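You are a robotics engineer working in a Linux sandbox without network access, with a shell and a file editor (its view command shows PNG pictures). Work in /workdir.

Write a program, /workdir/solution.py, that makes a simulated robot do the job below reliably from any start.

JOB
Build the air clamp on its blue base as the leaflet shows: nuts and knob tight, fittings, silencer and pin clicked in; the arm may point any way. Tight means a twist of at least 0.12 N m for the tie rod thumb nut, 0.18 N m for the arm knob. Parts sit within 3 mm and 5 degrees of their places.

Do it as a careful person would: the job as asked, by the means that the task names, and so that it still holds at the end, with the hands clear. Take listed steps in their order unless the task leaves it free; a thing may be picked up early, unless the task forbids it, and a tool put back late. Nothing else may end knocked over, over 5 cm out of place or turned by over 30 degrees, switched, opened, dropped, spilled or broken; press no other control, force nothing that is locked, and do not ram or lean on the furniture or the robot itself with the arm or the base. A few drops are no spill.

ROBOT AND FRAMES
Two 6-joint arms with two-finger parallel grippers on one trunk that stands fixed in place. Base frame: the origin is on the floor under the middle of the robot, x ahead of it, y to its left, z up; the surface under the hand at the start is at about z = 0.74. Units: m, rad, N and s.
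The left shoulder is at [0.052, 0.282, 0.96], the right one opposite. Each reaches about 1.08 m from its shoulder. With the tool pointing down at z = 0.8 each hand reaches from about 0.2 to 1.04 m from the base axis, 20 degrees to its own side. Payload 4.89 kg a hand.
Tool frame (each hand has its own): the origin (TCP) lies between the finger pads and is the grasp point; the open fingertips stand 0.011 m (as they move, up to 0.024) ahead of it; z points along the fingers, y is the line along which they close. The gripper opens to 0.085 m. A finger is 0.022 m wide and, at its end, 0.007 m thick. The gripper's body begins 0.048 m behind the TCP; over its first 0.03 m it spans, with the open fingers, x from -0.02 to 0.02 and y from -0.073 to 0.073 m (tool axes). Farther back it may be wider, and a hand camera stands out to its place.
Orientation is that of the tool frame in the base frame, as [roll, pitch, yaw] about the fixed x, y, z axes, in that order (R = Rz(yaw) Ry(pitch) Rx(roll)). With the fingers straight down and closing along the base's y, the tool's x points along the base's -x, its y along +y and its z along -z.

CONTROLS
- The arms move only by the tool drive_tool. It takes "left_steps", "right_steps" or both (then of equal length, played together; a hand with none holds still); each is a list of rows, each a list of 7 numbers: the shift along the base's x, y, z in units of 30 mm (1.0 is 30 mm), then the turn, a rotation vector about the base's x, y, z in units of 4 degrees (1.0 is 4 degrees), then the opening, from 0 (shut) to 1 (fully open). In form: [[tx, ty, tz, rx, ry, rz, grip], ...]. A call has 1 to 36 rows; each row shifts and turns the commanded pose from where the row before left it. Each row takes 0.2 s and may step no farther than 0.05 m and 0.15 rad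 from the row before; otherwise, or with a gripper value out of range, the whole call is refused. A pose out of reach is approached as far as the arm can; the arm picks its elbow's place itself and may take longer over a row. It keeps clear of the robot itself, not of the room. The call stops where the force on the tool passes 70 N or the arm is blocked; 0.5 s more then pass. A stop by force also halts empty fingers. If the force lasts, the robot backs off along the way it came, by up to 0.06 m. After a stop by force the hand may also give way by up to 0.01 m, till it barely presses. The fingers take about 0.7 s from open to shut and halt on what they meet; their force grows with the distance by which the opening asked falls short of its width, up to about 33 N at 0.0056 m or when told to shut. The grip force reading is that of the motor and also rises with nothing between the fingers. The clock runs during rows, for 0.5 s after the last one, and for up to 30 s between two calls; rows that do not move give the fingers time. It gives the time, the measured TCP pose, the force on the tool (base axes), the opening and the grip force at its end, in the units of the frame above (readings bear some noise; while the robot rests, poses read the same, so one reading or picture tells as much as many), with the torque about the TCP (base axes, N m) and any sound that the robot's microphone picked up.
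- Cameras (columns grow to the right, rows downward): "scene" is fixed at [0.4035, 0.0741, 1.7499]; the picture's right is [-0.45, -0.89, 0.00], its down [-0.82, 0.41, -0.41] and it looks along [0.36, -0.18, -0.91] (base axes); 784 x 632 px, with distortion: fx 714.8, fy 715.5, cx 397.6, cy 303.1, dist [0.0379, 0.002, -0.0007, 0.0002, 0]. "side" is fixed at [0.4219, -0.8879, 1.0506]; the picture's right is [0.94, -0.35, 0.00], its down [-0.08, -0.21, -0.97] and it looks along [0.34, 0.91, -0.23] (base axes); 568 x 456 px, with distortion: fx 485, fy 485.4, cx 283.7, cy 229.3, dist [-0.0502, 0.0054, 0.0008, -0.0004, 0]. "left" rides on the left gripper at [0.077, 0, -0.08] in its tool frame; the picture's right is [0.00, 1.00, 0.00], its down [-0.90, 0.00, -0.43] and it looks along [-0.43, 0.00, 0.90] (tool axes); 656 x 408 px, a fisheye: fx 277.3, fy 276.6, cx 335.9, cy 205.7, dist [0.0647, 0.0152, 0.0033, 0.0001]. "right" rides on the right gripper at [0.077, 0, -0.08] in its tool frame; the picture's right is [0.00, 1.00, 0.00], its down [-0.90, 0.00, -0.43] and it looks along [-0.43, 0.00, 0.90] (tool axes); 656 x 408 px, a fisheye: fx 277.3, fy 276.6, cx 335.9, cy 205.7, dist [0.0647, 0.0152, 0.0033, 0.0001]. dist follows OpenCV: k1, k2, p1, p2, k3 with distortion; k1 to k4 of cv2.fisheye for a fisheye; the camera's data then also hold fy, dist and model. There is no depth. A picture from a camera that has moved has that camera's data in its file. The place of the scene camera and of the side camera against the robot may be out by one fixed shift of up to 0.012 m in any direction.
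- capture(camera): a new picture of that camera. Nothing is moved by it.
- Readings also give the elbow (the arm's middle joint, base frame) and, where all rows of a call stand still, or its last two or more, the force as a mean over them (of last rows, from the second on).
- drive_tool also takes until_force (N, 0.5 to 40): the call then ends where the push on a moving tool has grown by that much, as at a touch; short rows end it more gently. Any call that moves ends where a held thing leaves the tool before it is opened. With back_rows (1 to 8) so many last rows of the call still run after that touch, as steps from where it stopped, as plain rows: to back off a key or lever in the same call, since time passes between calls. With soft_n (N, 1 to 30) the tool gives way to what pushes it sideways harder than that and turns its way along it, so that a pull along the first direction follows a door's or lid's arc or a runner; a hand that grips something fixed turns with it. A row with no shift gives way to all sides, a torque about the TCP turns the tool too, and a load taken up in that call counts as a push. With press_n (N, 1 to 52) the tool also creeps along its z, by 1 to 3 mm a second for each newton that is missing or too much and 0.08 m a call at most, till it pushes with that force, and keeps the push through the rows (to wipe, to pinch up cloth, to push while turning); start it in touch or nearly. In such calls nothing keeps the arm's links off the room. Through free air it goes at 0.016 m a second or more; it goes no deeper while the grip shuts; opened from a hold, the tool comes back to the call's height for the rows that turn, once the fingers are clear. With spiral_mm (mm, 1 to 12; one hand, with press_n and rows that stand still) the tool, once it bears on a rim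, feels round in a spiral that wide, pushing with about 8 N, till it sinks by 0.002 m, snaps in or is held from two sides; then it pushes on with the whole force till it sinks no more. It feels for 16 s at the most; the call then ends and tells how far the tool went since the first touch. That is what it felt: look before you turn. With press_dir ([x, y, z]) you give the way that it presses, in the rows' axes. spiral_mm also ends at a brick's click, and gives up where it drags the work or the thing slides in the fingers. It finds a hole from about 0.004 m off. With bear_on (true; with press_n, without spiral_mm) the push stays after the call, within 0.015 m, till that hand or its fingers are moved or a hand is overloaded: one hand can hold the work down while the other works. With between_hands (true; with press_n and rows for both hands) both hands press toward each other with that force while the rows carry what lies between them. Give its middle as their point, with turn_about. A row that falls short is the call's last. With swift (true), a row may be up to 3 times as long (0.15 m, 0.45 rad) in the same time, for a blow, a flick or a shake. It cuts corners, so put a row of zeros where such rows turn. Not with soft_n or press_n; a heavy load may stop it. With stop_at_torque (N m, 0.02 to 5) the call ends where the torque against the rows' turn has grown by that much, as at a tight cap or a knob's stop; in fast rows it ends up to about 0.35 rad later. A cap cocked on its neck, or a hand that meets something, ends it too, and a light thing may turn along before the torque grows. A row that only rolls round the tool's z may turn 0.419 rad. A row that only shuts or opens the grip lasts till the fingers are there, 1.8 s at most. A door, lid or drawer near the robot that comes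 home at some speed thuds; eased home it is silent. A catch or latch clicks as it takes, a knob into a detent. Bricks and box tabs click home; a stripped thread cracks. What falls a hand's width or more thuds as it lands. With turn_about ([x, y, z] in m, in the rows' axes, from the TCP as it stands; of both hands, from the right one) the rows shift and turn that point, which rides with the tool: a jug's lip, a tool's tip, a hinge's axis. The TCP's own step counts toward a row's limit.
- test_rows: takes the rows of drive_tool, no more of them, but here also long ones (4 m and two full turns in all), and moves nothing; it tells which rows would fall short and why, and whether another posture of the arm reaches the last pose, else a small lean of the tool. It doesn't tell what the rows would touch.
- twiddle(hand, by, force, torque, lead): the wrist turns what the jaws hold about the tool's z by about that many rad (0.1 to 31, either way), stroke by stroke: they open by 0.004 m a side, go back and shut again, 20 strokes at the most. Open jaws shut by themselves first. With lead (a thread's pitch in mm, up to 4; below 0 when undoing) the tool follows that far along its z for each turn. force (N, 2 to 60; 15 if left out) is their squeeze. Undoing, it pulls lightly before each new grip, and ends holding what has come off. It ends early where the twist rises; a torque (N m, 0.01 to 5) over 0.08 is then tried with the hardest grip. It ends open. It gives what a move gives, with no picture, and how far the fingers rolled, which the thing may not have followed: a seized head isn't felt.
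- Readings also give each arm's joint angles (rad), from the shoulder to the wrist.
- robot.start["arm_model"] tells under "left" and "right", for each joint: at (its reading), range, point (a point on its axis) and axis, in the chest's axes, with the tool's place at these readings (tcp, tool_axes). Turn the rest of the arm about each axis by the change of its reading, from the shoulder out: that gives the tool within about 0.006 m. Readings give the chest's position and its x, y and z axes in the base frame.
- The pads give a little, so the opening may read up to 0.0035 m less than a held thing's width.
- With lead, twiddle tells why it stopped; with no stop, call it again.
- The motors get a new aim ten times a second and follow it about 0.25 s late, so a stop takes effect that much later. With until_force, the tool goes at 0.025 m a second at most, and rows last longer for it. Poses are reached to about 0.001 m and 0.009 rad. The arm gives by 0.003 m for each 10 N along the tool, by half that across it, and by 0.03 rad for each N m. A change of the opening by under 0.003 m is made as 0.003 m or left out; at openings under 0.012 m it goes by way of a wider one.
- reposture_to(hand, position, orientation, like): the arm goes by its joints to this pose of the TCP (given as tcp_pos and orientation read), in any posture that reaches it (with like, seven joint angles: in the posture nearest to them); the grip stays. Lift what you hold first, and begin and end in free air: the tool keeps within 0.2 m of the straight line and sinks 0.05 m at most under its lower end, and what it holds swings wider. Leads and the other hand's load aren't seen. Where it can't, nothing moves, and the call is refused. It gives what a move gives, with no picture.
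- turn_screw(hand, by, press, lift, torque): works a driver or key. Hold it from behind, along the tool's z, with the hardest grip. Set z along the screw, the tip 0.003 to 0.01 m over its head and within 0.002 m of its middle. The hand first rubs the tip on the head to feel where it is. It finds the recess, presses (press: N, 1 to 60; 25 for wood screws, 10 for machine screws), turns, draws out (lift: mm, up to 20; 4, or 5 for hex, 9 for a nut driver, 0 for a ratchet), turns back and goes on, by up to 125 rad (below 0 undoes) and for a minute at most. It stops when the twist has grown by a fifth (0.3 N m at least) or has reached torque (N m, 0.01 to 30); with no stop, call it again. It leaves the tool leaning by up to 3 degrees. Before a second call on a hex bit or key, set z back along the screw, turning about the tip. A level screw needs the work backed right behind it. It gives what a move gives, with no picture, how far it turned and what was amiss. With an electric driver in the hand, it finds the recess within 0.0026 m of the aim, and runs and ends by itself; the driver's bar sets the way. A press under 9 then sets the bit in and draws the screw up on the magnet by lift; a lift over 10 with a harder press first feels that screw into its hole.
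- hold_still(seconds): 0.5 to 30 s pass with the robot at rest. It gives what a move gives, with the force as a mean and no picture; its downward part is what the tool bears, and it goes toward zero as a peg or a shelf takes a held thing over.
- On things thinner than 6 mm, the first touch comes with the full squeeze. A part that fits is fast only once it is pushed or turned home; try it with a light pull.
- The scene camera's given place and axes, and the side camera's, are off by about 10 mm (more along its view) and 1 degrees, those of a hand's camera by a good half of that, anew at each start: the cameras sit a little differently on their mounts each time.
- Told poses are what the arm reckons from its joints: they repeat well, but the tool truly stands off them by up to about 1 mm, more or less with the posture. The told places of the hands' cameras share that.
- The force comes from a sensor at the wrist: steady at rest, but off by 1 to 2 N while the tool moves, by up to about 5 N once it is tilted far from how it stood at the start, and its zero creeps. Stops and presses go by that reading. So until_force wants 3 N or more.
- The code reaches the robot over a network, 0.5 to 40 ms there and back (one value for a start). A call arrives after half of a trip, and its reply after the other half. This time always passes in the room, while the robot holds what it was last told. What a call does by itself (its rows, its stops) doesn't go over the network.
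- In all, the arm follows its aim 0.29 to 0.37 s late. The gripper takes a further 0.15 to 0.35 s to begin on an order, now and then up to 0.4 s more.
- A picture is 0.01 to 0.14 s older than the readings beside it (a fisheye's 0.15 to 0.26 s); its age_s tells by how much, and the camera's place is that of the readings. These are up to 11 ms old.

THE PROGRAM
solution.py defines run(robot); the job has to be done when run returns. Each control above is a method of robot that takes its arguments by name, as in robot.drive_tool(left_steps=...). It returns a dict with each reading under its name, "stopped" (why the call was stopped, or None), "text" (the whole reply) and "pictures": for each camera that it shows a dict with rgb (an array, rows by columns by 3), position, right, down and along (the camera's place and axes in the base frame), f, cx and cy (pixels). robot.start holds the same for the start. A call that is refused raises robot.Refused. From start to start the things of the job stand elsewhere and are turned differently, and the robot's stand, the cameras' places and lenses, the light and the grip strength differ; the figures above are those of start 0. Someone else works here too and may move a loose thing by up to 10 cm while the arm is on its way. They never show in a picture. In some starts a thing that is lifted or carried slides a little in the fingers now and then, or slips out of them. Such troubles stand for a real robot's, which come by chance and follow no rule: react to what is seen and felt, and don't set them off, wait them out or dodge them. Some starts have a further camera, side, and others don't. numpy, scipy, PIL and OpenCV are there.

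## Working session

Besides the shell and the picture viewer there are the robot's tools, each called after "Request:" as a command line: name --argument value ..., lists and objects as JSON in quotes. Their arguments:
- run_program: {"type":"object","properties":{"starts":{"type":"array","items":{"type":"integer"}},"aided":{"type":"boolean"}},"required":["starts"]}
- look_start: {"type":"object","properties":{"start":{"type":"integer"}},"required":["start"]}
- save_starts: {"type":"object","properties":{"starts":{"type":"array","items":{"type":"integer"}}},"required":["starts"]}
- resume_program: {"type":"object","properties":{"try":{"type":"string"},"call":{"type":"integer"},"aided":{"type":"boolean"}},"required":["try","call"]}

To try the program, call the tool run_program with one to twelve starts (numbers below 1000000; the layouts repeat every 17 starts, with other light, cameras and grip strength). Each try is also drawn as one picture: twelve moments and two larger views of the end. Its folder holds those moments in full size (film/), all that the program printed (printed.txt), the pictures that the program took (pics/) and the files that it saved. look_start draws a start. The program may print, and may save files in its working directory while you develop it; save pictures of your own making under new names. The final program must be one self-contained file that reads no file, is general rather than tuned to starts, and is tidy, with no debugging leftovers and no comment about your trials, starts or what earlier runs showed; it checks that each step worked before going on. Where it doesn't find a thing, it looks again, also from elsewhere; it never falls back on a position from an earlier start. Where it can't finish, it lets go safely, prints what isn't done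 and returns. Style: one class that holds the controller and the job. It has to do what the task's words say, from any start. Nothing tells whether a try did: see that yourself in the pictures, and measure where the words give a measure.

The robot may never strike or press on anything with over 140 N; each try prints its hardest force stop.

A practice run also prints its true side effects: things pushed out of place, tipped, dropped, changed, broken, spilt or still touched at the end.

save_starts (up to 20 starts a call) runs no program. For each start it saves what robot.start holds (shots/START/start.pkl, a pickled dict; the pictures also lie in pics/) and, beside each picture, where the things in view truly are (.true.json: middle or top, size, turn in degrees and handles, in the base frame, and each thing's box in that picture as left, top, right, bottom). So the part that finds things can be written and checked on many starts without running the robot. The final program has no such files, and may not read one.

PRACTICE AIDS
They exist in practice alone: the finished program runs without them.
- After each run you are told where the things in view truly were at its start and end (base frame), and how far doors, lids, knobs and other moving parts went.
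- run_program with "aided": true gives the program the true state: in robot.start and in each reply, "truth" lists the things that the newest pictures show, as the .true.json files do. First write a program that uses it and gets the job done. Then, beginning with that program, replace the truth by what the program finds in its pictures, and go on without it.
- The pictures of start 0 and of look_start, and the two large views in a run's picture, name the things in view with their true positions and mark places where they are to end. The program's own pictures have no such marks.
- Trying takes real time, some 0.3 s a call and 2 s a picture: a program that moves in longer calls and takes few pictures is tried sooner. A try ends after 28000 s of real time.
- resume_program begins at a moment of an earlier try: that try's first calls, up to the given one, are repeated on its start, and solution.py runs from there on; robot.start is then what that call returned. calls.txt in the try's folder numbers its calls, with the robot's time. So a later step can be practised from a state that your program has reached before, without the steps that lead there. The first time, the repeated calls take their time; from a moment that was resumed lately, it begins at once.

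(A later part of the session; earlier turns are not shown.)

```bash
cd /workdir && cat src/parts/d_find.py src/parts/e_plan.py
```

```text
    def calibrate(self, base, views):
        """Fits both cameras' mounts and the base's pose to views from all round the base."""
        def in_camera(view, point):
            eye, axes = self.camera(view)
            return (point - eye) @ axes

        def misses(unknown):
            self.errors['left'][:2], self.errors['right'][:2] = unknown[:12].reshape(2, 2, 3)
            seen = np.array([in_camera(view, np.r_[unknown[12:], TABLE]) for view in views]) - marks
            return np.r_[np.ravel(seen * (1, 1, 0.4)) / MM, unknown[:12] / 0.01]

        for reach, step in ((0.018, 0.002), (0.004, 0.001)):
            marks = []
            for view in views:
                self.things = [thing('base', base.place, base.axes)]
                self.search(self.things[0], [view], reach, step, rises=np.linspace(-reach, reach, 9))
                marks.append(in_camera(view, self.things[0].place))
            first = np.r_[self.errors['left'][:2].ravel(), self.errors['right'][:2].ravel(), base.place[:2]]
            best = least_squares(misses, first, loss='cauchy', x_scale=MM).x
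            misses(best)
            base.place[:2] = best[12:]
        self.things = [base]
        self.search(base, views, 0.001, 0.001, np.arange(-6, 7, 1.5))
        self.refine([base], views, reaches=(4, 4, 3, 2, 1.5), calibrate=True)

    # ---------------------------------------------------------------- finding things

    def nearest_views(self, item, views, count):
        """The views that show most of a thing from closest by."""
        points = item.model.skin[::1 + len(item.model.skin) // 30] @ item.axes.T + item.place
        views = sorted(views, key=lambda view: np.linalg.norm(points.mean(0) - view.told_eye))[:3 * count]
        worth = [self.visible(view, points, ()).mean() / np.linalg.norm(points.mean(0) - view.told_eye) ** 2
                 for view in views]
        return [views[index] for index in np.argsort(worth)[::-1][:count] if worth[index] > 0]

    def covered(self, view, things):
        """Which of a picture's pixels lie on these things."""
        mask = np.zeros(view.usable.shape, np.uint8)
        for item in things:
            if self.visible(view, points_of(item)[::20], ()).any():
                cv2.fillConvexPoly(mask, cv2.convexHull(self.project(view, points_of(item)).astype(np.int32)), 1)
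        return mask > 0

    def remember_table(self, views):
        """Keeps pictures with the loose parts blanked out, to tell a lost part from what has always been there."""
        for view in views:
            mask = self.covered(view, [item for item in self.things if item.state == 'loose'])
            view.tones[mask], view.edges[mask] = 9, 0
        self.bare = views

    def chart(self, sign, foot, views, area, known=()):
        """A map in cells of 2 mm of how well the views show a sign over a level, but for the known things."""
        colour, height, inner, outer = sign
        xs, ys = (np.arange(low, high, 10 * MM) for low, high in area.T)
        coarse = np.stack(np.meshgrid(xs, ys, [foot + height * MM], indexing='ij'), -1).reshape(-1, 3)
        total, weights = np.zeros((2, 5 * len(xs), 5 * len(ys)))
        for view in views:
            rays = self.camera(view)[0] - coarse
            length = np.linalg.norm(rays, axis=1)
            weight = (np.maximum(rays[:, 2], 0) / length) ** 6 / length ** 4
            close = length < 0.6
            weight[close] *= self.visible(view, coarse[close], ())
            layers = np.c_[self.project(view, coarse), weight * close].reshape(len(xs), len(ys), 3)
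            layers = cv2.resize(layers.astype(np.float32), None, fx=5, fy=5)
            match = colour_match(sample(view.tones, layers), colour) * ~sample(self.covered(view, known), layers)
            total += layers[..., 2] * match
            weights += layers[..., 2]
        span = np.arange(-(outer + 6) // 2, (outer + 6) // 2 + 1) * 2.0
        radius = np.hypot(*np.meshgrid(span, span))
        inside = (radius >= inner) & (radius <= outer)
        around = ~inside & (radius <= outer + 6)
        return cv2.filter2D(total / (weights + 1), -1, inside / inside.sum() - around / around.sum())

    def seeds(self, sign, foot, views, area, count, known=()):
        """The free places on a level that show a sign best, and better than the bare table does."""
        fit = self.chart(sign, foot, views, area, known)
        fit -= cv2.dilate(self.chart(sign, foot, self.bare, area).clip(0), np.ones((3, 3)))
        peaks = np.argwhere((fit == cv2.dilate(fit, np.ones((sign[3] // 2 + 5,) * 2))) & (fit > 0.04))
        peaks = peaks[np.argsort(-fit[tuple(peaks.T)])]
        places = np.c_[area[0] + (peaks - 2) * 2 * MM, np.full(len(peaks), foot)]
        free = (place for place in places if self.gap(place + np.outer((4, sign[1]), MM * UP), self.things) > 0)
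        return list(itertools.islice(free, count))

    @staticmethod
    def gap(points, things):
        """The least distance of some points from some things, taken without their bores."""
        filled = np.r_[np.ones(7), 0]
        return min([distance(other.model.table * filled, (points - other.place) @ other.axes).min()
                    for other in things], default=1.0)

    def borne_out(self, item, views):
        """How well the views bear out a thing: under 1 is too little."""
        edge, colour, count = self.scores(item, views)
        return float(min(edge[0] / 0.45, colour[0] / 0.3) * (1 + edge[0] + colour[0]) / 1.75) if count >= 8 else 0.0

    def candidates(self, kind, views, count, level, area, tip=0):
        """Fits a kind of thing, tipped by an angle, to the places on a level that show its sign.

        Gives the best fits, each with the views that tell most about it.
        """
        sign, period, axes, rough = SIGNS[kind], MODELS[kind].period, turn(-tip, (0, 1, 0)), []
        if tip:
            colour = 'olive' if kind == 'fitting' else sign[0]
            sign = (colour, middle_of(resting(kind, np.zeros(3), axes))[2] / MM, 0, 8)
        if tip % 180:
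            period = 360 if kind in ONE_WAY_UP else 180
        tries = 15 if kind == 'nut' else 2 * count + 5
        known = [item for item in self.things if item.kind == kind or (self.bare and item.state == 'loose')]
        for spot in self.seeds(sign, level, views, area, tries, known):
            item = resting(kind, spot, axes)
            near = self.nearest_views(item, views, 5)
            if near and period:
                reach, step = (0.032, 0.004) if MODELS[kind].period else (0.012, 0.002)
                self.search(item, near[:5 if tip else 2], reach, step, np.arange(0, period, 10) - period / 2)
                for end_for_end in range(0, period, 180):
                    twin = thing(kind, item.place, item.axes)
                    rough.append((self.search(twin, near[:3], 0.006, 0.002, end_for_end + np.arange(-6, 7, 3)), twin, near))
            elif near:
                if self.bare:
                    self.search(item, near[:3], 0.012, 0.002)
                rough.append((self.search(item, near[:3], 0.005, 0.001), item, near))
        for _, item, near in sorted(rough, key=lambda candidate: -candidate[0])[:3 * count + 2]:
            self.search(item, near, 0.003, 0.001, (-2, 0, 2) if period else (0,))
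            self.refine([item], near, reaches=(2, 1.5))
            yield item, near

    def has_room(self, item):
        """Whether a thing stands clear of all known things."""
        body = item.model.skin @ item.axes.T + item.place
        known = any(np.linalg.norm(middle_of(item) - middle_of(other)) < 0.8 * item.model.radius
                    for other in self.of_kind(item.kind))
        return not known and self.gap(body[body[:, 2] > body[:, 2].min() + MM], self.things) > -3 * MM

    def find(self, kind, views, count):
        """Adds up to count further things of a kind that stand as they were laid out."""
        fits = [(self.borne_out(item, near), item) for item, near in self.candidates(kind, views, count, FEET[kind], WORK_AREA)]
        self.note('find', kind, sorted([round(c[0], 2) for c in fits])[::-1])
        for worth, item in sorted(fits, key=lambda fit: -fit[0]):
            if worth >= (0.8 if kind in PUSH_FITS else 1.2) and count and self.has_room(item):
                item.proof = min(worth / 2, 1)
                self.things.append(item)
                count -= 1

    def all_round(self, item, views):
        """Near 1 if a thing's edges are borne out in all directions, as they are not by a stray line or a shadow."""
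        weakest, total, directions = 0, 0, circle(0, 0, 0, 10)[:, 3:5]
        for view in views:
            _, pixels, normals = self.seen_edges(view, item)
            support, weights = (doubled(normals) * sample(view.edges, pixels)).sum(1), (normals @ directions.T) ** 2
            weakest += len(pixels) * (support @ weights / (weights.sum(0) + 1)).min()
            total += support.sum()
        return np.clip(weakest / max(0.6 * total, 1), 0, 1)

    def novelty(self, item, views):
        """How well the views bear out a thing that was not there before. It counts less where known things
        hide most of it, or where only one view shows it."""
        seen, all_told = (np.array([self.visible(view, points_of(item)[::5], things).mean() for view in views])
                          for things in (self.things, ()))
        in_sight = min(seen.sum() / max(0.7 * all_told.sum(), 0.1), 1) * (1 if (seen > 0.3).sum() > 1 else 0.5)
        before = self.borne_out(item, self.nearest_views(item, self.bare, 3)) if self.bare else 0
        return in_sight * self.all_round(item, views) * max(self.borne_out(item, views) - max(before, 0), 0)

    def leaning_fit(self, item, views):
        """The best fit near that of a flat part, taken to lean with one edge on the table."""
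        spot, near, fits = np.r_[middle_of(item)[:2], TABLE], self.nearest_views(item, views, 5), []
        for angle, axis in itertools.product((-40, -28, -16, 16, 28, 40), turn(heading(item)).T[:2]):
            twin = resting(item.kind, spot, turn(angle, axis) @ turn(heading(item)))
            fits.append((self.search(twin, near, 0.014, 0.002, (-4, 0, 4) if item.model.period else (0,)), twin))
        twin = max(fits, key=lambda fit: fit[0])[1]
        self.refine([twin], near, freedom=(5, 5, 3, 8, 8, 5), reaches=(4, 3, 2, 1.5))
        return 0.9 * self.novelty(twin, near) * (self.gap(points_of(twin), self.things) < 4 * MM), twin

    def fallen_fits(self, kind, views, area):
        """Fits of a part that may stand, lie or lean, on the table or on something else: (worth, part), best first."""
        tips = [0] + [MODELS[kind].lying] * (not MODELS[kind].period) + [180] * (kind in ONE_WAY_UP)
        anchor, fits = self.anchor(), []
        supports = [other for other in self.things if other.kind != 'leaflet']
        levels = [TABLE, RACK_TOP, TABLE + 0.028] + [points_of(anchor)[:, 2].max()] * (anchor is not self.base)
        for level, tip in itertools.product(levels, tips):
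            for item, near in self.candidates(kind, views, 1, level, area.clip(*WORK_AREA), tip):
                if level == TABLE:
                    fits.append((self.novelty(item, near), thing(kind, item.place, item.axes)))
                self.search(item, near, 0.002, 0.001, rises=MM * np.arange(-8, 9, 2))
                self.refine([item], near, freedom=(5, 5, 5, 8, 8, 5), reaches=(4, 3, 2, 1.5))
                low = points_of(item)[:, 2].min() - TABLE
                if abs(low) < 3 * MM or (low > 0 and self.gap(points_of(item), supports) < 4 * MM):
                    fits.append((0.9 * self.novelty(item, near), item))
        if MODELS[kind].height < MODELS[kind].radius:
            fits += [self.leaning_fit(item, views) for _, item in sorted(fits, key=lambda fit: -fit[0])[:3]]
        best = []
        for worth, item in sorted(fits, key=lambda fit: -fit[0]):
            apart = all(np.linalg.norm(middle_of(item) - middle_of(other)) > 0.025 for _, other in best)
            if worth > 0.35 and apart and self.has_room(item):
                best.append((worth, item))
        self.note('fallen', kind, [(round(w, 2), (middle_of(i) * 1000).round(), round(np.degrees(np.arccos(i.axes[2, 2].clip(-1, 1))))) for w, i in best[:4]])
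        return best

    def find_leaflet(self, views):
        """Finds the leaflet, which leans back from the robot and must not be touched."""
        candidates = []
        for place in self.seeds(SIGNS['leaflet'], TABLE, views, WORK_AREA, 2):
            leaflet = thing('leaflet', place - (0.06, 0, 0), turn(-LEAFLET_LEAN, (0, 1, 0)), 'fixed')
            near = self.nearest_views(leaflet, views, 8)
            for step in (0.012, 0.012, 0.012, 0.012, 0.006, 0.003, 0.002):
                self.search(leaflet, near, 4 * step, step, 400 * step * np.arange(-1, 2))
            self.refine([leaflet], near, reaches=(4, 3, 2))
            for aside in np.arange(-0.09, 0.1, 0.015):
                shifted = thing('leaflet', leaflet.place + aside * leaflet.axes[:, 1], leaflet.axes, 'fixed')
                self.search(shifted, near, 0.008, 0.002)
                candidates.append((self.borne_out(shifted, near), shifted))
        worth, leaflet = max(candidates, key=lambda candidate: candidate[0], default=(0, None))
        self.note('leaflet', worth, leaflet and leaflet.place)
        return [leaflet] if worth > 0.6 else []

    # ---------------------------------------------------------------- planning

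    def obstacles(self, without=None):
        """Points on all known things. Loose ones count as higher, so that no fingertip comes down on them."""
        clouds = [points_of(item) + (item.state == 'loose') * 3 * MM * UP for item in self.things if item is not without]
        cloud = np.vstack(clouds + [np.zeros((0, 3))])
        return cloud[cloud[:, 2] > TABLE + MM]

    @staticmethod
    def clearance(hand, pose, opening, cloud, held=None):
        """The least gap (up to 0.02) that the arm, the hand and what it holds leave to the points and the table.

        The fingertips count as 4 mm shorter, as they are meant to work right over surfaces.
        """
        axes, solids = tool_axes(pose), gripper_table(opening, 4 * MM)
        local = (cloud - pose[:3]) @ axes
        near = local[(abs(local - (0.025, 0, -0.09)) < (0.11, 0.095, 0.135)).all(1)]
        lowest = pose[2] + solids[:, :3] @ axes[2] - solids[:, 3:6] @ abs(axes[2])
        gaps = [0.02, distance(solids, near).min(initial=1), lowest.min() - TABLE + MM, link_gap(hand, pose, cloud)]
        if held:
            local = (local - held.offset) @ held.axes
            reach = held.item.model.radius + held.item.model.height + 0.02
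            gaps.append(distance(held.item.model.table, local[(abs(local) < reach).all(1)]).min(initial=1))
            gaps.append((held.item.model.cloud @ held.axes.T + held.offset).dot(axes[2]).min() + pose[2] - TABLE)
        return min(gaps)

    def ways(self, start, goal):
        """Lists of stations to the goal: up, across and down, the lower ones first.

        A part is kept low until near the goal, so that it would not fall far.
        """
        length = np.linalg.norm((goal - start)[:2])
        for height in np.arange(start[2] + 0.008, goal[2] - 0.04, 0.015) if self.held and length > 0.14 else ():
            first = raised(start, height - start[2])
            foot, top = (goal + (first - goal) * before / length for before in (0.12, 0.08))
            yield [start, first, raised(foot, height - foot[2]), raised(top, goal[2] - top[2]), goal]
        for back, height in itertools.product((0, 0.1), np.arange(min(start[2], goal[2]), 1.1, 0.025)):
            first, last = (raised(pose, max(height - pose[2], 0)) for pose in (start, goal))
            detour = [(first + last) / 2 - (back, 0, 0, 0, 0)] if back else []
            yield [start, first, *detour, last, goal]

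    def route(self, hand, goal, opening=None):
        """The first way to the goal that keeps clear of all things."""
        start, cloud = self.pose(hand), self.obstacles(self.held and self.held.item)
        openings = {round(width, 3) for width in (self.opening(hand), opening) if width is not None}
        best = (-1, None)
        for stations in self.ways(start, goal):
            worst = 0
            for pose in (pose for leg in zip(stations, stations[1:]) for pose in between(*leg, 0.012, 6)):
                pose = drawn_in(hand, pose)
                from_ends = min(np.linalg.norm((pose - end)[:3]) for end in (start, goal))
                gap = min(self.clearance(hand, pose, width, cloud, self.held) for width in openings)
                upright = min(np.linalg.norm((pose - end) * (1, 1, 0, MM, MM)) for end in (start, goal)) < MM
                wanted = 1.5 * MM if upright else min(0.015, 2 * MM + 0.3 * from_ends)
                worst = min(worst, gap - wanted, 0 if within_reach(hand, pose) else -1)
                if worst <= best[0]:
                    break
            if worst > best[0]:
                best = (worst, stations)
            if worst == 0:
                break
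        self.note('route', best[0])
        if best[0] < -4 * MM:
            raise RuntimeError(f'the {hand} hand has no free way')
        return best[1]

    def cheapest(self, hand, options, opening, cloud, rises, fall=0):
        """The option that is best once its clearance on the way down counts: (cost, pose, height left to fall)."""
        best = (np.inf, None, 0)
        for cost, pose in options:
            if cost + 0.1 + 20 * best[2] >= best[0]:
                break
            short = 0
            while short <= fall:
                lack = (4 if short else 1.5) * MM - self.clearance(hand, raised(pose, short), opening, cloud)
                if lack <= 0:
                    gap = min(self.clearance(hand, raised(pose, rise), opening, cloud) for rise in rises if rise >= short)
                    cost += max(0, 5 - gap / MM) * 0.5 + 25 * short
                    if gap > 1.5 * MM and cost < best[0]:
                        best = (cost, pose, short)
                    break
                short += lack + MM
        return best

    def plan(self, item, step=None, hands=tuple(SIDE), tilts=TILTS, holds=None, lift=0.015):
        """The best hand, grip and tilt to take a part with; with a step, also to bring it to its place."""
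        others, target = self.obstacles(item), step and self.target_of(step)
        cloud, options, best = np.vstack([others, points_of(item)]), [], None
        holds = holds or [hold for hold in GRIPS[item.kind] if not (step and hold.aside)]
        for hand, hold, tilt in itertools.product(hands, holds, tilts):
            takes = grip_poses(hand, item, hold, tilt, lift)
            if not stands(item):
                takes = sorted(((cost + resting_tilt(item, pose)[1], pose) for cost, pose in takes
                                if self.clearance(hand, pose, hold.span, others) > MM), key=lambda option: option[0])
            puts = grip_poses(hand, target, hold, tilt, step.top + 4 * MM) if step and takes else [(0, None)]
            cost = abs(tilt) / (15 if item.model.radius > 0.015 else 8) + 0.3 * (hand != self.at_work)
            cost += 3 * bool(hold.aside) + 0.2 * (hold.span - hold.width + abs(hold.ahead)) / MM
            cost += self.tried.count((hand, tilt)) if step else 0
            if takes and puts:
                options.append((cost + takes[0][0] + puts[0][0], cost, hand, hold, takes, puts))
        for least, cost, hand, hold, takes, puts in sorted(options, key=lambda option: option[0]):
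            if best and least + 0.2 + 20 * best.short >= best.cost:
                break
            take = self.cheapest(hand, takes, hold.span + SPARE_OPENING, cloud, (0, 0.012, 0.03))
            put = (0, None, 0)
            if step and take[0] < np.inf:
                put = self.cheapest(hand, puts, hold.width + 0.008, others, np.arange(0, step.top + 0.012, 0.008), step.fall)
            cost += take[0] + put[0]
            if cost < (best.cost if best else np.inf):
                best = SimpleNamespace(cost=cost, item=item, hand=hand, hold=hold, take=take[1], put=put[1], short=put[2])
        return best
```

```bash
cd /workdir && sed -n 1,340p src/parts/f_job.py
```

```text
    # ---------------------------------------------------------------- looking round

    def pictures_from(self, hand, viewpoints):
        """Takes pictures with the camera at each (eye, yaw, tilt), or as near to it as reach and room allow."""
        views = []
        for eye, yaw, tilt in viewpoints:
            pose = np.r_[eye, yaw, tilt]
            pose[:3] -= tool_axes(pose) @ CAMERA_PLACE
            with contextlib.suppress(RuntimeError):
                self.travel(hand, self.clear_above(hand, pose, FULL_OPENING), FULL_OPENING)
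                views.append(self.look(hand))
        return views

    def sweep(self, shift):
        """Pictures of the whole table, each hand over its own half."""
        views, lanes = [], np.array([0.52, 0.37, 0.22, 0.07]) - shift
        for hand, side in SIDE.items():
            views += self.pictures_from(hand, [((0.67 - shift / 2, side * y, 1.01), 0, 0) for y in lanes]
                                        + [((0.91, side * y, 1.03), -150 * side, -15) for y in lanes[::-1]])
        return views

    def circle(self, spot, ring=GLANCES, hand=None):
        """Pictures of a spot from several sides."""
        hand = hand or (self.at_work if abs(spot[1]) < 0.12 else None) or ('left' if spot[1] > 0 else 'right')
        viewpoints = []
        for turned, tilt, height in ring:
            yaw = posture(hand, np.r_[spot, 0, 0]).bearing + turned * SIDE[hand]
            viewpoints.append((spot + height * (UP - np.tan(np.radians(tilt + 15)) * turn(yaw)[:, 0]), yaw, tilt))
        return self.pictures_from(hand, viewpoints)

    def survey(self):
        """Finds the base, calibrates the cameras on it, and finds all other things."""
        self.park('right')
        views = []
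        for shift in (0, 0.07):
            views += self.sweep(shift)
            for seed in self.seeds(SIGNS['base'], TABLE, views, WORK_AREA, 2):
                base = thing('base', seed + (0.0187, 0, 0), state='fixed')
                self.things = [base]
                for hand in ('right', 'left'):
                    views += self.circle(seed + 0.026 * UP, RING, hand)
                near = [view for view in views if np.linalg.norm(view.told_eye - base.place) < 0.45
                        and len(self.seen_edges(view, base)[0]) > 90]
                self.calibrate(base, near)
                self.note('base', base.place * 1000, heading(base), self.borne_out(base, near))
                if self.borne_out(base, near) >= 1:
                    self.base = base
                    return self.take_stock(views)
                self.things, self.errors = [], {hand: np.zeros((3, 3)) for hand in SIDE}
        raise RuntimeError('the base was not found')

    def take_stock(self, views):
        """Finds the parts, their racks and the leaflet, and looks again for what is missing."""
        for shift in (None, 0.07):
            if shift:
                views = self.sweep(shift)
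            if not self.of_kind('leaflet'):
                self.things += self.find_leaflet(views)
            for kind in FEET:
                if self.missing(kind):
                    self.find(kind, views, self.missing(kind))
                    self.add_racks()
            self.refine([item for item in self.things if item.kind not in ROUGHLY_MODELLED], views,
                        reaches=(2, 1.5, 1.5), calibrate=True)
            self.note('stock', {kind: self.missing(kind) for kind in FEET if self.missing(kind)}, self.errors)
            if self.of_kind('leaflet') and not any(map(self.missing, FEET)):
                break
        self.lost = [thing(kind, self.base.place) for kind in FEET for _ in range(self.missing(kind))]
        if not self.lost:
            self.remember_table(views)

    def add_racks(self):
        """Each rack lies under its pair of parts."""
        for kind in ('gasket', 'fitting'):
            pair = self.of_kind(kind)
            if len(pair) == 2 and not self.of_kind(kind + ' rack'):
                (x, y, _), middle = pair[1].place - pair[0].place, (pair[0].place + pair[1].place) / 2
                axes = turn(np.degrees(np.arctan2(y, x)))
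                self.things.append(thing(kind + ' rack', (*middle[:2], TABLE), axes, 'fixed'))

    def of_kind(self, kind, state=None):
        return [item for item in self.things if item.kind == kind and state in (None, item.state)]

    def missing(self, kind):
        return sum(step.kind == kind for step in STEPS) - len(self.of_kind(kind))

    def confirm(self, item, views):
        """Fits a thing to new pictures. Tells whether it is still there, within a few mm.

        The shiny push fits are not placed well from one side, so a small shift of theirs is not believed.
        """
        before = item.place, item.axes
        self.search(item, views, 0.004, 0.001, (-8, -4, 0, 4, 8) if lies(item) else (0,))
        self.refine([item], views, reaches=(2, 1.5))
        worth = self.borne_out(item, views)
        self.note('confirm', item.kind, round(worth, 2), (item.place - before[0]) * 1000, heading(item))
        unmoved = item.kind in PUSH_FITS and stands(item) and np.linalg.norm(item.place - before[0]) < 2.2 * MM
        if worth < item.proof or unmoved:
            item.place, item.axes = before
        return worth >= item.proof

    def lose(self, item):
        """Notes that a part is not where it was thought to be. One that was stuck has likely slid down."""
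        if item.state == 'stuck':
            return self.put_in_place(item, self.target_of(STEPS[self.done]))
        self.things = [other for other in self.things if other is not item]
        self.lost.append(item)
        if item is self.placed:
            self.placed = None

    def put_in_place(self, item, target):
        item.place, item.axes, item.state, self.placed = target.place, target.axes, target.state, item

    def searches(self, spot):
        """Pictures in which to seek a lost part, with the area to seek in: first round a spot, then all over.

        A part that fell may have knocked its neighbours away, so these are checked too.
        """
        views = self.circle(np.r_[spot[:2].clip(*WORK_AREA), TABLE])
        for other in list(self.things):
            if other.state == 'loose' and np.linalg.norm((other.place - spot)[:2]) < 0.09 and views:
                if not self.confirm(other, views):
                    self.lose(other)
        yield views, spot[:2] + np.array([[-0.16], [0.16]])
        for shift in (0, 0.07):
            yield self.sweep(shift), WORK_AREA

    def sightings(self, kind, spot):
        """Fits of a lost part, as (worth, part). A doubtful one gets a closer look first."""
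        for views, area in self.searches(spot):
            for worth, item in self.fallen_fits(kind, views, area)[:3]:
                if worth >= 1.3:
                    yield worth, item
                middle = middle_of(item)
                yield from self.fallen_fits(kind, self.circle(middle), middle[:2] + np.array([[-0.04], [0.04]]))[:1]

    def seek(self, kind, spot):
        """Finds a lost part. A poor fit is taken only if no better one turns up."""
        best = (0.55, None)
        for fit in self.sightings(kind, spot):
            best = max(best, fit, key=lambda either: either[0])
            if best[0] >= 0.8:
                break
        worth, item = best
        if not item:
            self.bare = []
            raise RuntimeError(f'the {kind} was not found')
        item.proof = min(worth / 3, 0.5)
        self.things.append(item)

    def anchor(self):
        """The topmost large part of what is built."""
        return (self.of_kind('head', 'built') or self.of_kind('barrel', 'built') or [self.base])[0]

    def follow_base(self, views):
        """The base is not fixed. Where pictures show that it has moved, all that is built moves with it."""
        anchor = self.anchor()
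        place, axes = anchor.place, anchor.axes
        self.search(anchor, views, 0.005, 0.001, (-4, -2, 0, 2, 4))
        self.refine([anchor], views, reaches=(2, 1.5))
        shift, twist, worth = anchor.place - place, anchor.axes @ axes.T, self.borne_out(anchor, views)
        anchor.place, anchor.axes = place, axes
        self.note('follow', anchor.kind, len(views), shift * 1000, np.degrees(twist[1, 0]), worth)
        if worth < 1.2 or (np.linalg.norm(shift) < (1.7 if len(views) == 1 else 1.3) * MM and abs(twist[1, 0]) < 0.02):
            return
        if len(views) == 1:
            closer = self.circle(points_of(anchor).mean(0))
            return closer and self.follow_base(views + closer)
        for item in self.things:
            if item is self.base or item.state in ('built', 'inside'):
                item.place, item.axes = place + shift + twist @ (item.place - place), twist @ item.axes

    # ---------------------------------------------------------------- handling parts

    def reach_for(self, plan, pose):
        """Brings the open fingers down round a part."""
        self.travel(plan.hand, drawn_in(plan.hand, raised(pose, 0.03)), plan.hold.span + SPARE_OPENING)
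        if not self.feel(plan.hand, pose, 4) and self.pose(plan.hand)[2] > pose[2] + 2.5 * MM:
            self.lose(plan.item)
            raise RuntimeError(f'the fingers met something over the {plan.item.kind}')

    def take(self, plan):
        """Looks at a part from just above, grips it and lifts it."""
        item, hand, hold, opening = plan.item, plan.hand, plan.hold, plan.hold.span + SPARE_OPENING
        self.note('plan', item.kind, item.place, plan.cost, hand, 'take', plan.take, 'put', plan.put, plan.short * 1000, 'aside', hold.aside)
        self.travel(hand, self.clear_above(hand, raised(plan.take, 0.045), opening), opening)
        planned = heading(item)
        if not self.confirm(item, [self.look(hand)]):
            self.lose(item)
            raise RuntimeError(f'the {item.kind} is not where it was')
        self.reach_for(plan, grip_pose(hold, item, plan.take[3] + wrap(heading(item) - planned), plan.take[4]))
        self.set_fingers(hand, 0)
        self.note('gripped', item.kind, self.opening(hand) * 1000, hold.width * 1000)
        if not hold.width - 4.5 * MM < self.opening(hand) < hold.span + (5 if hold.aside else 2) * MM:
            self.lose(item)
            raise RuntimeError(f'the fingers missed the {item.kind}')
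        self.hold_on(plan)
        if not self.drive(hand, between(self.pose(hand), raised(self.pose(hand), 0.015), 5 * MM, 2)):
            raise RuntimeError(f'the {item.kind} does not come up')

    def hold_on(self, plan):
        """Reckons how a part sits in the fingers, which have centred it and turned it parallel to their pads."""
        item, (place, axes) = plan.item, self.tool(plan.hand)
        offset = (item.place - place) @ axes
        if plan.hold.span == plan.hold.width:
            ahead = np.cross(axes[:, 1], item.axes[:, 2])
            ahead /= np.linalg.norm(ahead)
            item.axes = np.c_[ahead, axes[:, 1], np.cross(ahead, axes[:, 1])] @ turn(-plan.hold.yaw)
            offset[1] = np.sign(plan.hold.aside) * (self.opening(plan.hand) - plan.hold.width) / 2 - plan.hold.aside
        self.held = SimpleNamespace(item=item, hand=plan.hand, hold=plan.hold, offset=offset, axes=axes.T @ item.axes,
                                    width=min(self.opening(plan.hand), plan.hold.width), seen=0)
        self.held.seen = self.slide_seen()

    def slide_seen(self):
        """How far below its reckoned place a picture shows the held part."""
        item, view = self.held.item, self.look(self.held.hand)
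        self.track_held()
        level = item.place[2]
        self.study(item, view)
        self.search(item, [view], 0, 1, rises=MM * np.arange(-12, 3, 0.5))
        self.refine([item], [view], freedom=(0, 0, 3, 0, 0, 0), reaches=(1.5, 1.5))
        slide = level - item.place[2] if self.borne_out(item, [view]) >= 0.7 else self.held.seen
        self.note('slide', item.kind, slide * 1000, self.borne_out(item, [view]))
        self.track_held()
        return slide

    def allow_for_slide(self):
        seen = self.slide_seen()
        if seen - self.held.seen > MM:
            self.held.offset = self.held.offset - (seen - self.held.seen) * self.tool(self.held.hand)[1][2]

    def holding_at(self, place, pose):
        """The hand's pose, turned as this one, that holds the held part's foot at a place."""
        return np.r_[place - tool_axes(pose) @ self.held.offset, pose[3:]]

    def release(self, hand):
        self.held = None
        self.set_fingers(hand, max(self.asked[hand], self.opening(hand) + 0.009))
        self.withdraw(hand)

    def free_spots(self, item):
        """Spots on the table to set a part down on: those with room and near at hand first."""
        spots = np.array(list(itertools.product(*(np.arange(low, high, 0.025) for low, high in STAGING_AREA.T))))
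        room = cdist(spots, self.obstacles(item)[::3, :2]).min(1) - max(item.model.radius, item.model.height / 2)
        way = np.linalg.norm(spots - item.place[:2], axis=1) + 2 * np.linalg.norm(spots - self.base.place[:2], axis=1)
        return spots[np.argsort(way - 20 * np.minimum(room, 0.05) + 9 * (room < 0.01))][:50]

    def landings(self, yaw):
        """Ways to put the held part on a free spot: (hand's pose, height left to fall, the part as it then rests).

        As far as the grip allows, it is stood up and turned to this yaw; lying, its foot points away from the robot.
        """
        item, hand, hold = self.held.item, self.held.hand, self.held.hold
        cloud, (tilt, miss) = self.obstacles(item), resting_tilt(item, self.pose(hand))
        for fall, spot in itertools.product((0.011, 0.02), self.free_spots(item)):
            poses = [np.r_[0, 0, 0, yaw + hold.yaw + turned, tilt] for turned in range(0, 360, 15)]
            poses = [self.holding_at(resting(item.kind, (*spot, TABLE), tool_axes(pose) @ self.held.axes).place, pose)
                     for pose in poses]
            options = [(cost + abs(wrap(pose[3] - hold.yaw - yaw, item.model.period or 15)) / 15
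                        + 3 * (1 + tool_axes(pose)[0] @ self.held.axes[:, 2]), pose)
                       for cost, pose in reachable(hand, poses, 0.02) if link_gap(hand, pose, cloud) > 8 * MM]
            options.sort(key=lambda option: option[0])
            _, pose, short = self.cheapest(hand, options, hold.span + SPARE_OPENING, cloud, (0, 0.012, 0.03), fall)
            if pose is not None:
                axes = turn(pose[3] - hold.yaw) if miss < 10 else tool_axes(pose) @ self.held.axes
                yield pose, short, resting(item.kind, (*spot, TABLE), axes)

    def set_down(self):
        """Puts the held part down, if possible so that the next grip does its step or brings it nearer to upright."""
        def helps(rest):
            plan = self.plan(rest, step if stands(rest) else None)
            return plan and (stands(rest) or resting_tilt(rest, plan.take)[1] < (10 if lies(rest) else 15))

        item, hand = self.held.item, self.held.hand
        step = STEPS[self.done] if STEPS[self.done].kind == item.kind else None
        good, others = itertools.tee(self.landings(heading(self.target_of(step) if step else self.base)))
        for pose, short, rest in itertools.chain((landing for landing in good if helps(landing[2])), others):
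            self.note('set down', item.kind, pose, rest.axes[:, 2], short * 1000)
            self.travel(hand, drawn_in(hand, raised(pose, 0.02 + short)))
            self.feel(hand, raised(pose, -4 * MM), 3)
            item.place, item.axes, item.state, item.moved = rest.place, rest.axes, 'loose', True
            return self.release(hand)
        raise RuntimeError(f'there is no free spot for the {item.kind}')

    def lower(self, step, target, plan):
        """Lowers the held part along its guide; where it bears on a rim, it feels round for the way in.

        Tells whether the part has come far enough to be let go.
        """
        hand, item, force = plan.hand, plan.item, 8 if plan.item.kind in ('barrel', 'piston rod') else 4
        self.drive(hand, [self.holding_at(target.place + (step.top + 5 * MM) * UP, plan.put)])
        goal = self.holding_at(target.place + (plan.short or (-10 if step.finish else -3) * MM) * UP, plan.put)
        enough = max(2.5 * MM, step.fall + 1.5 * MM)
        for width in (2, 4, 0):
            self.feel(hand, goal, force)
            self.note('touch', item.kind, (item.place - target.place) * 1000, self.readings[hand + '_ft_force'], plan.short * 1000)
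            if width and item.place[2] - target.place[2] >= enough:
                if self.press(hand, force, spiral_mm=width):
                    enough = max(enough, 8 * MM)
                self.note('spiral', item.kind, (item.place - target.place) * 1000, self.readings[hand + '_ft_force'])
                goal[:2] = self.pose(hand)[:2]
            if item.place[2] - target.place[2] < enough:
                if plan.short and self.pose(hand)[2] < goal[2] - MM:
                    self.drive(hand, [goal])
                return True
        return False

    def peck(self, step, target, plan):
        """Like lower, but tries spots round the hole one by one: a spiral would drag the swivelling arm along."""
        for offset in PECKS:
            above = self.holding_at(target.place + offset + (step.top + 2 * MM) * UP, plan.put)
            self.drive(plan.hand, [np.r_[self.pose(plan.hand)[:2], above[2:]], above], rest=1)
            self.feel(plan.hand, raised(above, -step.top - 10 * MM), 3)
            self.note('touch', 'peck', (plan.item.place - target.place) * 1000, self.readings[plan.hand + '_ft_force'])
            if plan.item.place[2] - target.place[2] < 8 * MM:
                return True
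        return False

    def lift_off(self, step, target):
        """Draws the held part up until it is clear of its guide."""
        hand, rise = self.held.hand, target.place[2] + step.top + 0.01 - self.held.item.place[2]
        self.feel(hand, raised(self.pose(hand), max(rise, MM)), 12)

    def check_way_up(self, step, target):
        """A nut looks the same from both ends, but upside down it slides past the thread."""
        held = self.held
        if step.kind == 'nut' and held.item.place[2] < target.place[2] - 3.5 * MM:
            self.lift_off(step, target)
            held.offset = held.offset + held.item.model.height * held.axes[:, 2]
            held.axes = held.axes @ turn(180, (0, 1, 0))
            self.track_held()
            raise RuntimeError('the nut is upside down')

    def insert(self, step, target, plan):
        """Brings the held part over its guide and lowers it. If it slips out there, it may well land in its place."""
        try:
            for _ in range(2):
                above = self.holding_at(target.place + (step.top + 0.012) * UP, plan.put)
                self.travel(plan.hand, drawn_in(plan.hand, above))
                self.allow_for_slide()
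```

```bash
cd /workdir && sed -n 341,670p src/parts/f_job.py
```

```text
                if (self.peck if step.kind == 'pin' else self.lower)(step, target, plan):
                    return self.check_way_up(step, target)
                self.lift_off(step, target)
            raise RuntimeError(f'the {step.kind} does not go in')
        except RuntimeError:
            if not self.lost or np.linalg.norm((plan.item.place - target.place)[:2]) > 4 * MM:
                raise
            self.things.append(self.lost.pop())

    def rise_seen(self, item, seat, views):
        """How well the views bear out a part on its guide, and at what height over its seat."""
        fits = []
        for rise in MM * np.arange(-3, 56, 1.5):
            item.place = seat + rise * UP
            fits.append((self.borne_out(item, views) * (1.3 if rise < 4 * MM else 1), rise))
        return max(fits)

    def check_seated(self, item):
        """Unless the hand has set a part right on its seat, looks whether it has slid down there: from where
        the hand is, then from several sides."""
        views = [self.look(self.at_work)]
        self.follow_base(views)
        if self.set_home:
            return
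        seat = item.place
        for least in (1.0, 0.6):
            self.study(item, views[-1])
            worth, rise = self.rise_seen(item, seat, views)
            self.note('seated', item.kind, rise * 1000, round(worth, 2))
            item.place = seat + (rise >= 4 * MM) * rise * UP
            if worth >= least and rise < 4 * MM:
                return
            if least > 0.6:
                views += self.circle(seat)
        if worth < 0.6:
            self.lose(item)
        item.state, item.proof, self.placed = 'stuck', 0.5, None
        raise RuntimeError(f'the {item.kind} is not in its seat')

    def tighten(self, hand, item, pose):
        """Turns a nut or knob on slowly with the hardest grip. Tells whether it became tight."""
        torque = THREADS[item.kind][1]
        self.drive(hand, [pose])
        self.roll(hand, self.wind(hand) + 20)
        self.set_fingers(hand, 0)
        self.roll(hand, self.wind(hand) - 55, pace=2, stop_at_torque=torque)
        self.note('tighten', self.readings[hand + '_ft_torque'], self.wind(hand), self.opening(hand) * 1000, self.readings['stopped'])
        return 'torque' in (self.readings['stopped'] or '') or self.readings[hand + '_ft_torque'][2] > 0.75 * torque

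    def turn_down(self, plan):
        """Runs a nut or knob down its thread with a light grip, stroke by stroke, and tightens it."""
        hand, item, width, (lead, _) = plan.hand, plan.item, plan.hold.width, THREADS[plan.item.kind]
        level, sunk, travelled = self.wind(hand), 0.0, 0.0
        try:
            for stroke in range(1, 2 * STROKES):
                sink = min(travelled, 4 * MM) - sunk
                self.roll(hand, STROKE_END, sink=sink)
                sunk += sink
                self.set_fingers(hand, width - 3 * MM)
                if self.opening(hand) < width - 2.4 * MM:
                    self.lose(item)
                    raise RuntimeError(f'the {item.kind} is not on its thread')
                free = self.roll(hand, -STROKE_END, stop_at_torque=0.08)
                travelled += lead * (STROKE_END - self.wind(hand)) / 360
                self.note('stroke', travelled * 1000, self.opening(hand) * 1000, self.readings[hand + '_gripper_force'], self.readings[hand + '_ft_force'], self.readings[hand + '_ft_torque'])
                self.set_fingers(hand, width + 0.008)
                if not free or stroke >= STROKES:
                    self.roll(hand, level)
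                    if self.tighten(hand, item, raised(plan.take, -sunk)):
                        return
                    self.set_fingers(hand, width + 0.008)
            raise RuntimeError(f'the {item.kind} does not become tight')
        finally:
            self.set_fingers(hand, width + 0.008)
            self.roll(hand, level)

    @contextlib.contextmanager
    def arm_forked(self, hand):
        """Keeps a hand's open fingers on both sides of the arm meanwhile, so that it cannot turn with the knob."""
        arm = self.of_kind('arm')[0]
        pose = unwound(hand, np.r_[0, 0, 0, heading(arm) + 180, 60])
        pose[:3] = arm.place + 26 * MM * arm.axes[:, 0] + 4 * MM * UP - fingertip(0.025) * tool_axes(pose)[:, 2]
        outside = pose + np.r_[0.04 * arm.axes[:, 0] + 0.04 * UP, 0, 0]
        try:
            self.follow(hand, self.route(hand, outside, 0.05), 0.05)
            self.feel(hand, pose, 5)
            self.set_fingers(hand, 0.025)
            self.note('fork', (self.pose(hand) - pose)[:3] * 1000, self.opening(hand) * 1000, self.readings[hand + '_ft_force'])
            yield
        finally:
            self.set_fingers(hand, 0.05)
            if np.linalg.norm((self.pose(hand) - pose)[:3]) < 0.05:
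                self.follow(hand, [self.pose(hand), outside])
            self.park(hand)

    def screw(self, item):
        """Screws on a nut or knob that rests on its thread, with the hand as upright as its reach allows."""
        hands = (self.screwing_hand(),) if item.kind == 'knob' else tuple(SIDE)
        plans = (self.plan(item, hands=hands, tilts=[tilt], lift=2 * MM) for tilt in range(13))
        plan = next(filter(None, plans), None)
        if not plan:
            raise RuntimeError(f'no hand can turn the {item.kind}')
        self.note('screw', item.kind, plan.hand, plan.take)
        self.reach_for(plan, plan.take)
        other = next(hand for hand in SIDE if hand != plan.hand)
        with self.arm_forked(other) if item.kind == 'knob' else contextlib.nullcontext():
            self.turn_down(plan)
        self.withdraw(plan.hand)
        item.place = item.place - 6 * MM * UP

    def click(self, item):
        """Presses a push fit home with the shut fingertips."""
        if self.snapped:
            return
        height = item.model.height / MM
        plan = self.plan(item, holds=[grip(0, height, height + 0.5)])
        if not plan:
            raise RuntimeError(f'no hand can press the {item.kind}')
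        self.travel(plan.hand, drawn_in(plan.hand, raised(plan.take, 0.014)), 0)
        if self.feel(plan.hand, raised(plan.take, -7 * MM), 4):
            self.lose(item)
            raise RuntimeError(f'the {item.kind} is not in its hole')
        self.note('top', item.kind, (self.pose(plan.hand) - plan.take)[2] * 1000, plan.hand, plan.take)
        for force in (20, 26, 32):
            self.press(plan.hand, force)
            self.note('pressed', (self.pose(plan.hand) - plan.take)[:3] * 1000)
            if self.snapped:
                return self.withdraw(plan.hand)
        raise RuntimeError(f'the {item.kind} does not click in')

    # ---------------------------------------------------------------- the job

    def screwing_hand(self):
        """The hand that stands most upright over the base."""
        return min(SIDE, key=lambda hand: posture(hand, np.r_[self.base.place + 0.17 * UP, 0, 0]).stretch)

    def target_of(self, step):
        """A step's part in its place. The arm points away from the hand that screws the knob on."""
        target = thing(step.kind, self.base.place + self.base.axes @ step.at, self.base.axes, step.state)
        if step.kind == 'arm':
            target.axes = turn(-100 * SIDE[self.screwing_hand()])
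            target.place += 29 * MM * target.axes[:, 0]
        if step.kind == 'pin':
            arm = self.of_kind('arm')[0]
            target.place[:2] = (arm.place + 32 * MM * arm.axes[:, 0])[:2]
        return target

    def clear_shadow(self):
        """Sets out in front those parts that the finished stack would bar the way to."""
        for item in [item for item in self.things if item.state == 'loose' and item.place[2] < RACK_HOLES - MM]:
            last = max(index for index, step in enumerate(STEPS) if step.kind == item.kind)
            if np.linalg.norm(item.place - self.base.place) > 0.17 or item.place[0] < self.base.place[0] - 0.03:
                continue
            present, earlier = self.things, {step.kind for step in STEPS[:last]} - {item.kind}
            stack = [self.target_of(step) for step in STEPS[:last]]
            self.things = [other for other in present if other.kind not in earlier] + stack
            barred = not self.plan(item)
            self.things = present
            plan = barred and (self.plan(item) or self.plan(item, holds=fetching_grips(item)))
            if plan:
                self.note('shadowed', item.kind)
                self.take(plan)
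                self.set_down()

    def best_plan(self, items, **options):
        plans = filter(None, (self.plan(item, **options) for item in items))
        return min(plans, key=lambda plan: plan.cost, default=None)

    def make_way(self, item):
        """A plan that frees a hemmed-in part: by fetching it with a makeshift grip, or by taking a neighbour away."""
        present = self.things
        others = [other for other in present if other.state == 'loose' and other is not item
                  and self.gap(points_of(other), [item]) < 0.1]
        others.sort(key=lambda other: self.gap(points_of(other), [item]))
        plans, fetch = list(filter(None, map(self.plan, others[:4]))), self.plan(item, holds=fetching_grips(item))
        for plan in plans if not fetch or fetch.hold.span > fetch.hold.width + MM else ():
            self.things = [other for other in present if other is not plan.item]
            helps = self.plan(item)
            self.things = present
            if helps:
                return plan
        return fetch or next((plan for plan in plans if not plan.item.moved), None)

    def drag_clear(self, item):
        """Presses the shut fingertips on a part that no grip fits, and drags it toward open table."""
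        points, others = points_of(item), self.obstacles(item)
        tops = [np.r_[spot[:2], points[cdist([spot[:2]], points[:, :2])[0] < 0.012, 2].max()] for spot in points[::15]]
        tops.sort(key=lambda top: np.linalg.norm((top - middle_of(item))[:2]))
        ways = sorted(MM * circle(0, 0, 0, 40, 20)[:, :3],
                      key=lambda way: 0.2 * way[0] - min(cdist(points[::5] + way, others).min(), 0.025))
        for top in tops[::1 + len(tops) // 12]:
            plan = self.plan(thing('wiper', top - 5 * MM * UP), holds=[grip(0, 7.5, 8)])
            for way in ways[:3] if plan else ():
                path = between(plan.take, plan.take + np.r_[way, 0, 0], 1.3 * MM, 2)
                if all(within_reach(plan.hand, pose) and self.clearance(plan.hand, pose, 0, others) > MM for pose in path):
                    self.note('drag', item.kind, plan.hand, plan.take, way)
                    self.travel(plan.hand, drawn_in(plan.hand, raised(plan.take, 0.02)), 0)
                    self.feel(plan.hand, raised(plan.take, -0.015), 3)
                    self.play(plan.hand, [np.r_[way / len(path), 0, 0, 0]] * len(path), press_n=6, press_dir=[0, 0, -1])
                    self.note('dragged', self.pose(plan.hand), self.readings[plan.hand + '_ft_force'])
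                    return self.lose(item)

    def choose(self, step):
        """The plan for a step. Where no grip serves both for taking a part and for its place, as when it has
        fallen over or is hemmed in, the part or its neighbour is first set down on a free spot."""
        for _ in range(6):
            items = self.of_kind(step.kind, 'stuck') or self.of_kind(step.kind, 'loose')
            plan = self.best_plan(filter(stands, items), step=step)
            if plan:
                return plan
            plan = self.best_plan(items) or next(filter(None, map(self.make_way, items)), None)
            if not plan:
                self.drag_clear(items[0])
                break
            self.take(plan)
            self.set_down()
        raise RuntimeError(f'no {step.kind} can be taken')

    def align_square(self, yaw):
        """Pinches the rod's square, which spins freely, and turns it to this yaw."""
        hand, rod = self.screwing_hand(), self.of_kind('piston rod')[0]
        bearing = posture(hand, np.r_[rod.place, 0, 0]).bearing
        yaw = bearing + wrap(yaw - bearing, 90)
        tilt = next(tilt for tilt in TILTS if within_reach(hand, raised(grip_pose(SQUARE_GRIP, rod, yaw, tilt), 0.005)))
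        for turned in (0, 40, -35):
            first, last = (grip_pose(SQUARE_GRIP, rod, yaw + angle, tilt) for angle in (turned, 0))
            self.travel(hand, drawn_in(hand, raised(first, 0.03)), 0.024)
            self.feel(hand, first, 4)
            self.set_fingers(hand, 0)
            self.drive(hand, between(self.pose(hand), last, 5 * MM, 4), rest=2)
            width = self.opening(hand)
            self.note('square', width * 1000)
            self.set_fingers(hand, 0.024)
            self.withdraw(hand)
            if 6 * MM < width < 9.6 * MM:
                return
        raise RuntimeError("the rod's square does not turn into line")

    def measure_arm(self):
        """Finds just where the arm points, now that it is clamped."""
        arm = self.of_kind('arm')[0]
        views = self.circle(arm.place)
        self.search(arm, views, 0.008, 0.001, np.arange(-12, 13, 2))
        self.refine([arm], views, reaches=(2, 1.5))
        self.note('arm', self.borne_out(arm, views), heading(arm), (arm.place - 29 * MM * arm.axes[:, 0] - self.base.place) * 1000)

    def bring(self, step):
        """Takes a part and lets it go in its place."""
        if step.kind == 'pin':
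            self.measure_arm()
        target = self.target_of(step)
        if step.kind == 'arm' and not self.of_kind('arm', 'stuck'):
            self.align_square(heading(target))
        plan = self.choose(step)
        item, self.snapped, self.set_home = plan.item, False, False
        self.tried.append((plan.hand, plan.take[4]))
        self.take(plan)
        if item.state == 'stuck':
            self.lift_off(step, target)
        self.insert(step, target, plan)
        self.set_home = self.held and item.place[2] < target.place[2] + 2.5 * MM
        if step.finish and self.held:
            target.place[:2] = item.place[:2]
        self.put_in_place(item, target)
        self.release(plan.hand)

    def mount(self, step):
        """Brings a part to its place, makes it fast and checks it."""
        if not self.placed:
            self.bring(step)
        if step.finish:
            (self.screw if step.finish == 'screw' else self.click)(self.placed)
            self.follow_base([self.look(self.at_work)])
        else:
            self.check_seated(self.placed)

    def free_hand(self):
        """Sets down what is held, and draws the hand up."""
        if self.held:
            self.set_down()
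        elif self.at_work:
            self.release(self.at_work)

    def persist(self, action, *arguments):
        """Tries an action several times, and puts things right in between."""
        for attempt in range(TRIES):
            try:
                if attempt:
                    self.free_hand()
                while self.lost:
                    self.seek(self.lost[0].kind, self.lost[0].place)
                    self.lost.pop(0)
                if attempt > 1 and self.base:
                    self.follow_base(self.circle(points_of(self.anchor()).mean(0)))
                return action(*arguments)
            except RuntimeError as trouble:
                self.note('TROUBLE', trouble)
                if attempt == TRIES - 1:
                    raise

    def stand_clear(self):
        """Lets go of everything and takes the hand to its side."""
        with contextlib.suppress(RuntimeError):
            self.free_hand()
        with contextlib.suppress(RuntimeError):
            if self.held:
                self.release(self.held.hand)
            if self.at_work:
                self.park(self.at_work)

    def prepare(self):
        self.persist(self.survey)
        self.persist(self.clear_shadow)

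    def build(self):
        try:
            self.prepare()
            while self.done < len(STEPS):
                self.mark()
                self.persist(self.mount, STEPS[self.done])
                self.done, self.placed, self.tried = self.done + 1, None, []
            print('The air clamp is built.')
        except RuntimeError as trouble:
            print(f'Stopped, as {trouble}. Not done:', ', '.join(step.kind for step in STEPS[self.done:]))
        self.stand_clear()


def run(robot):
    ClampBuilder(robot).build()
```

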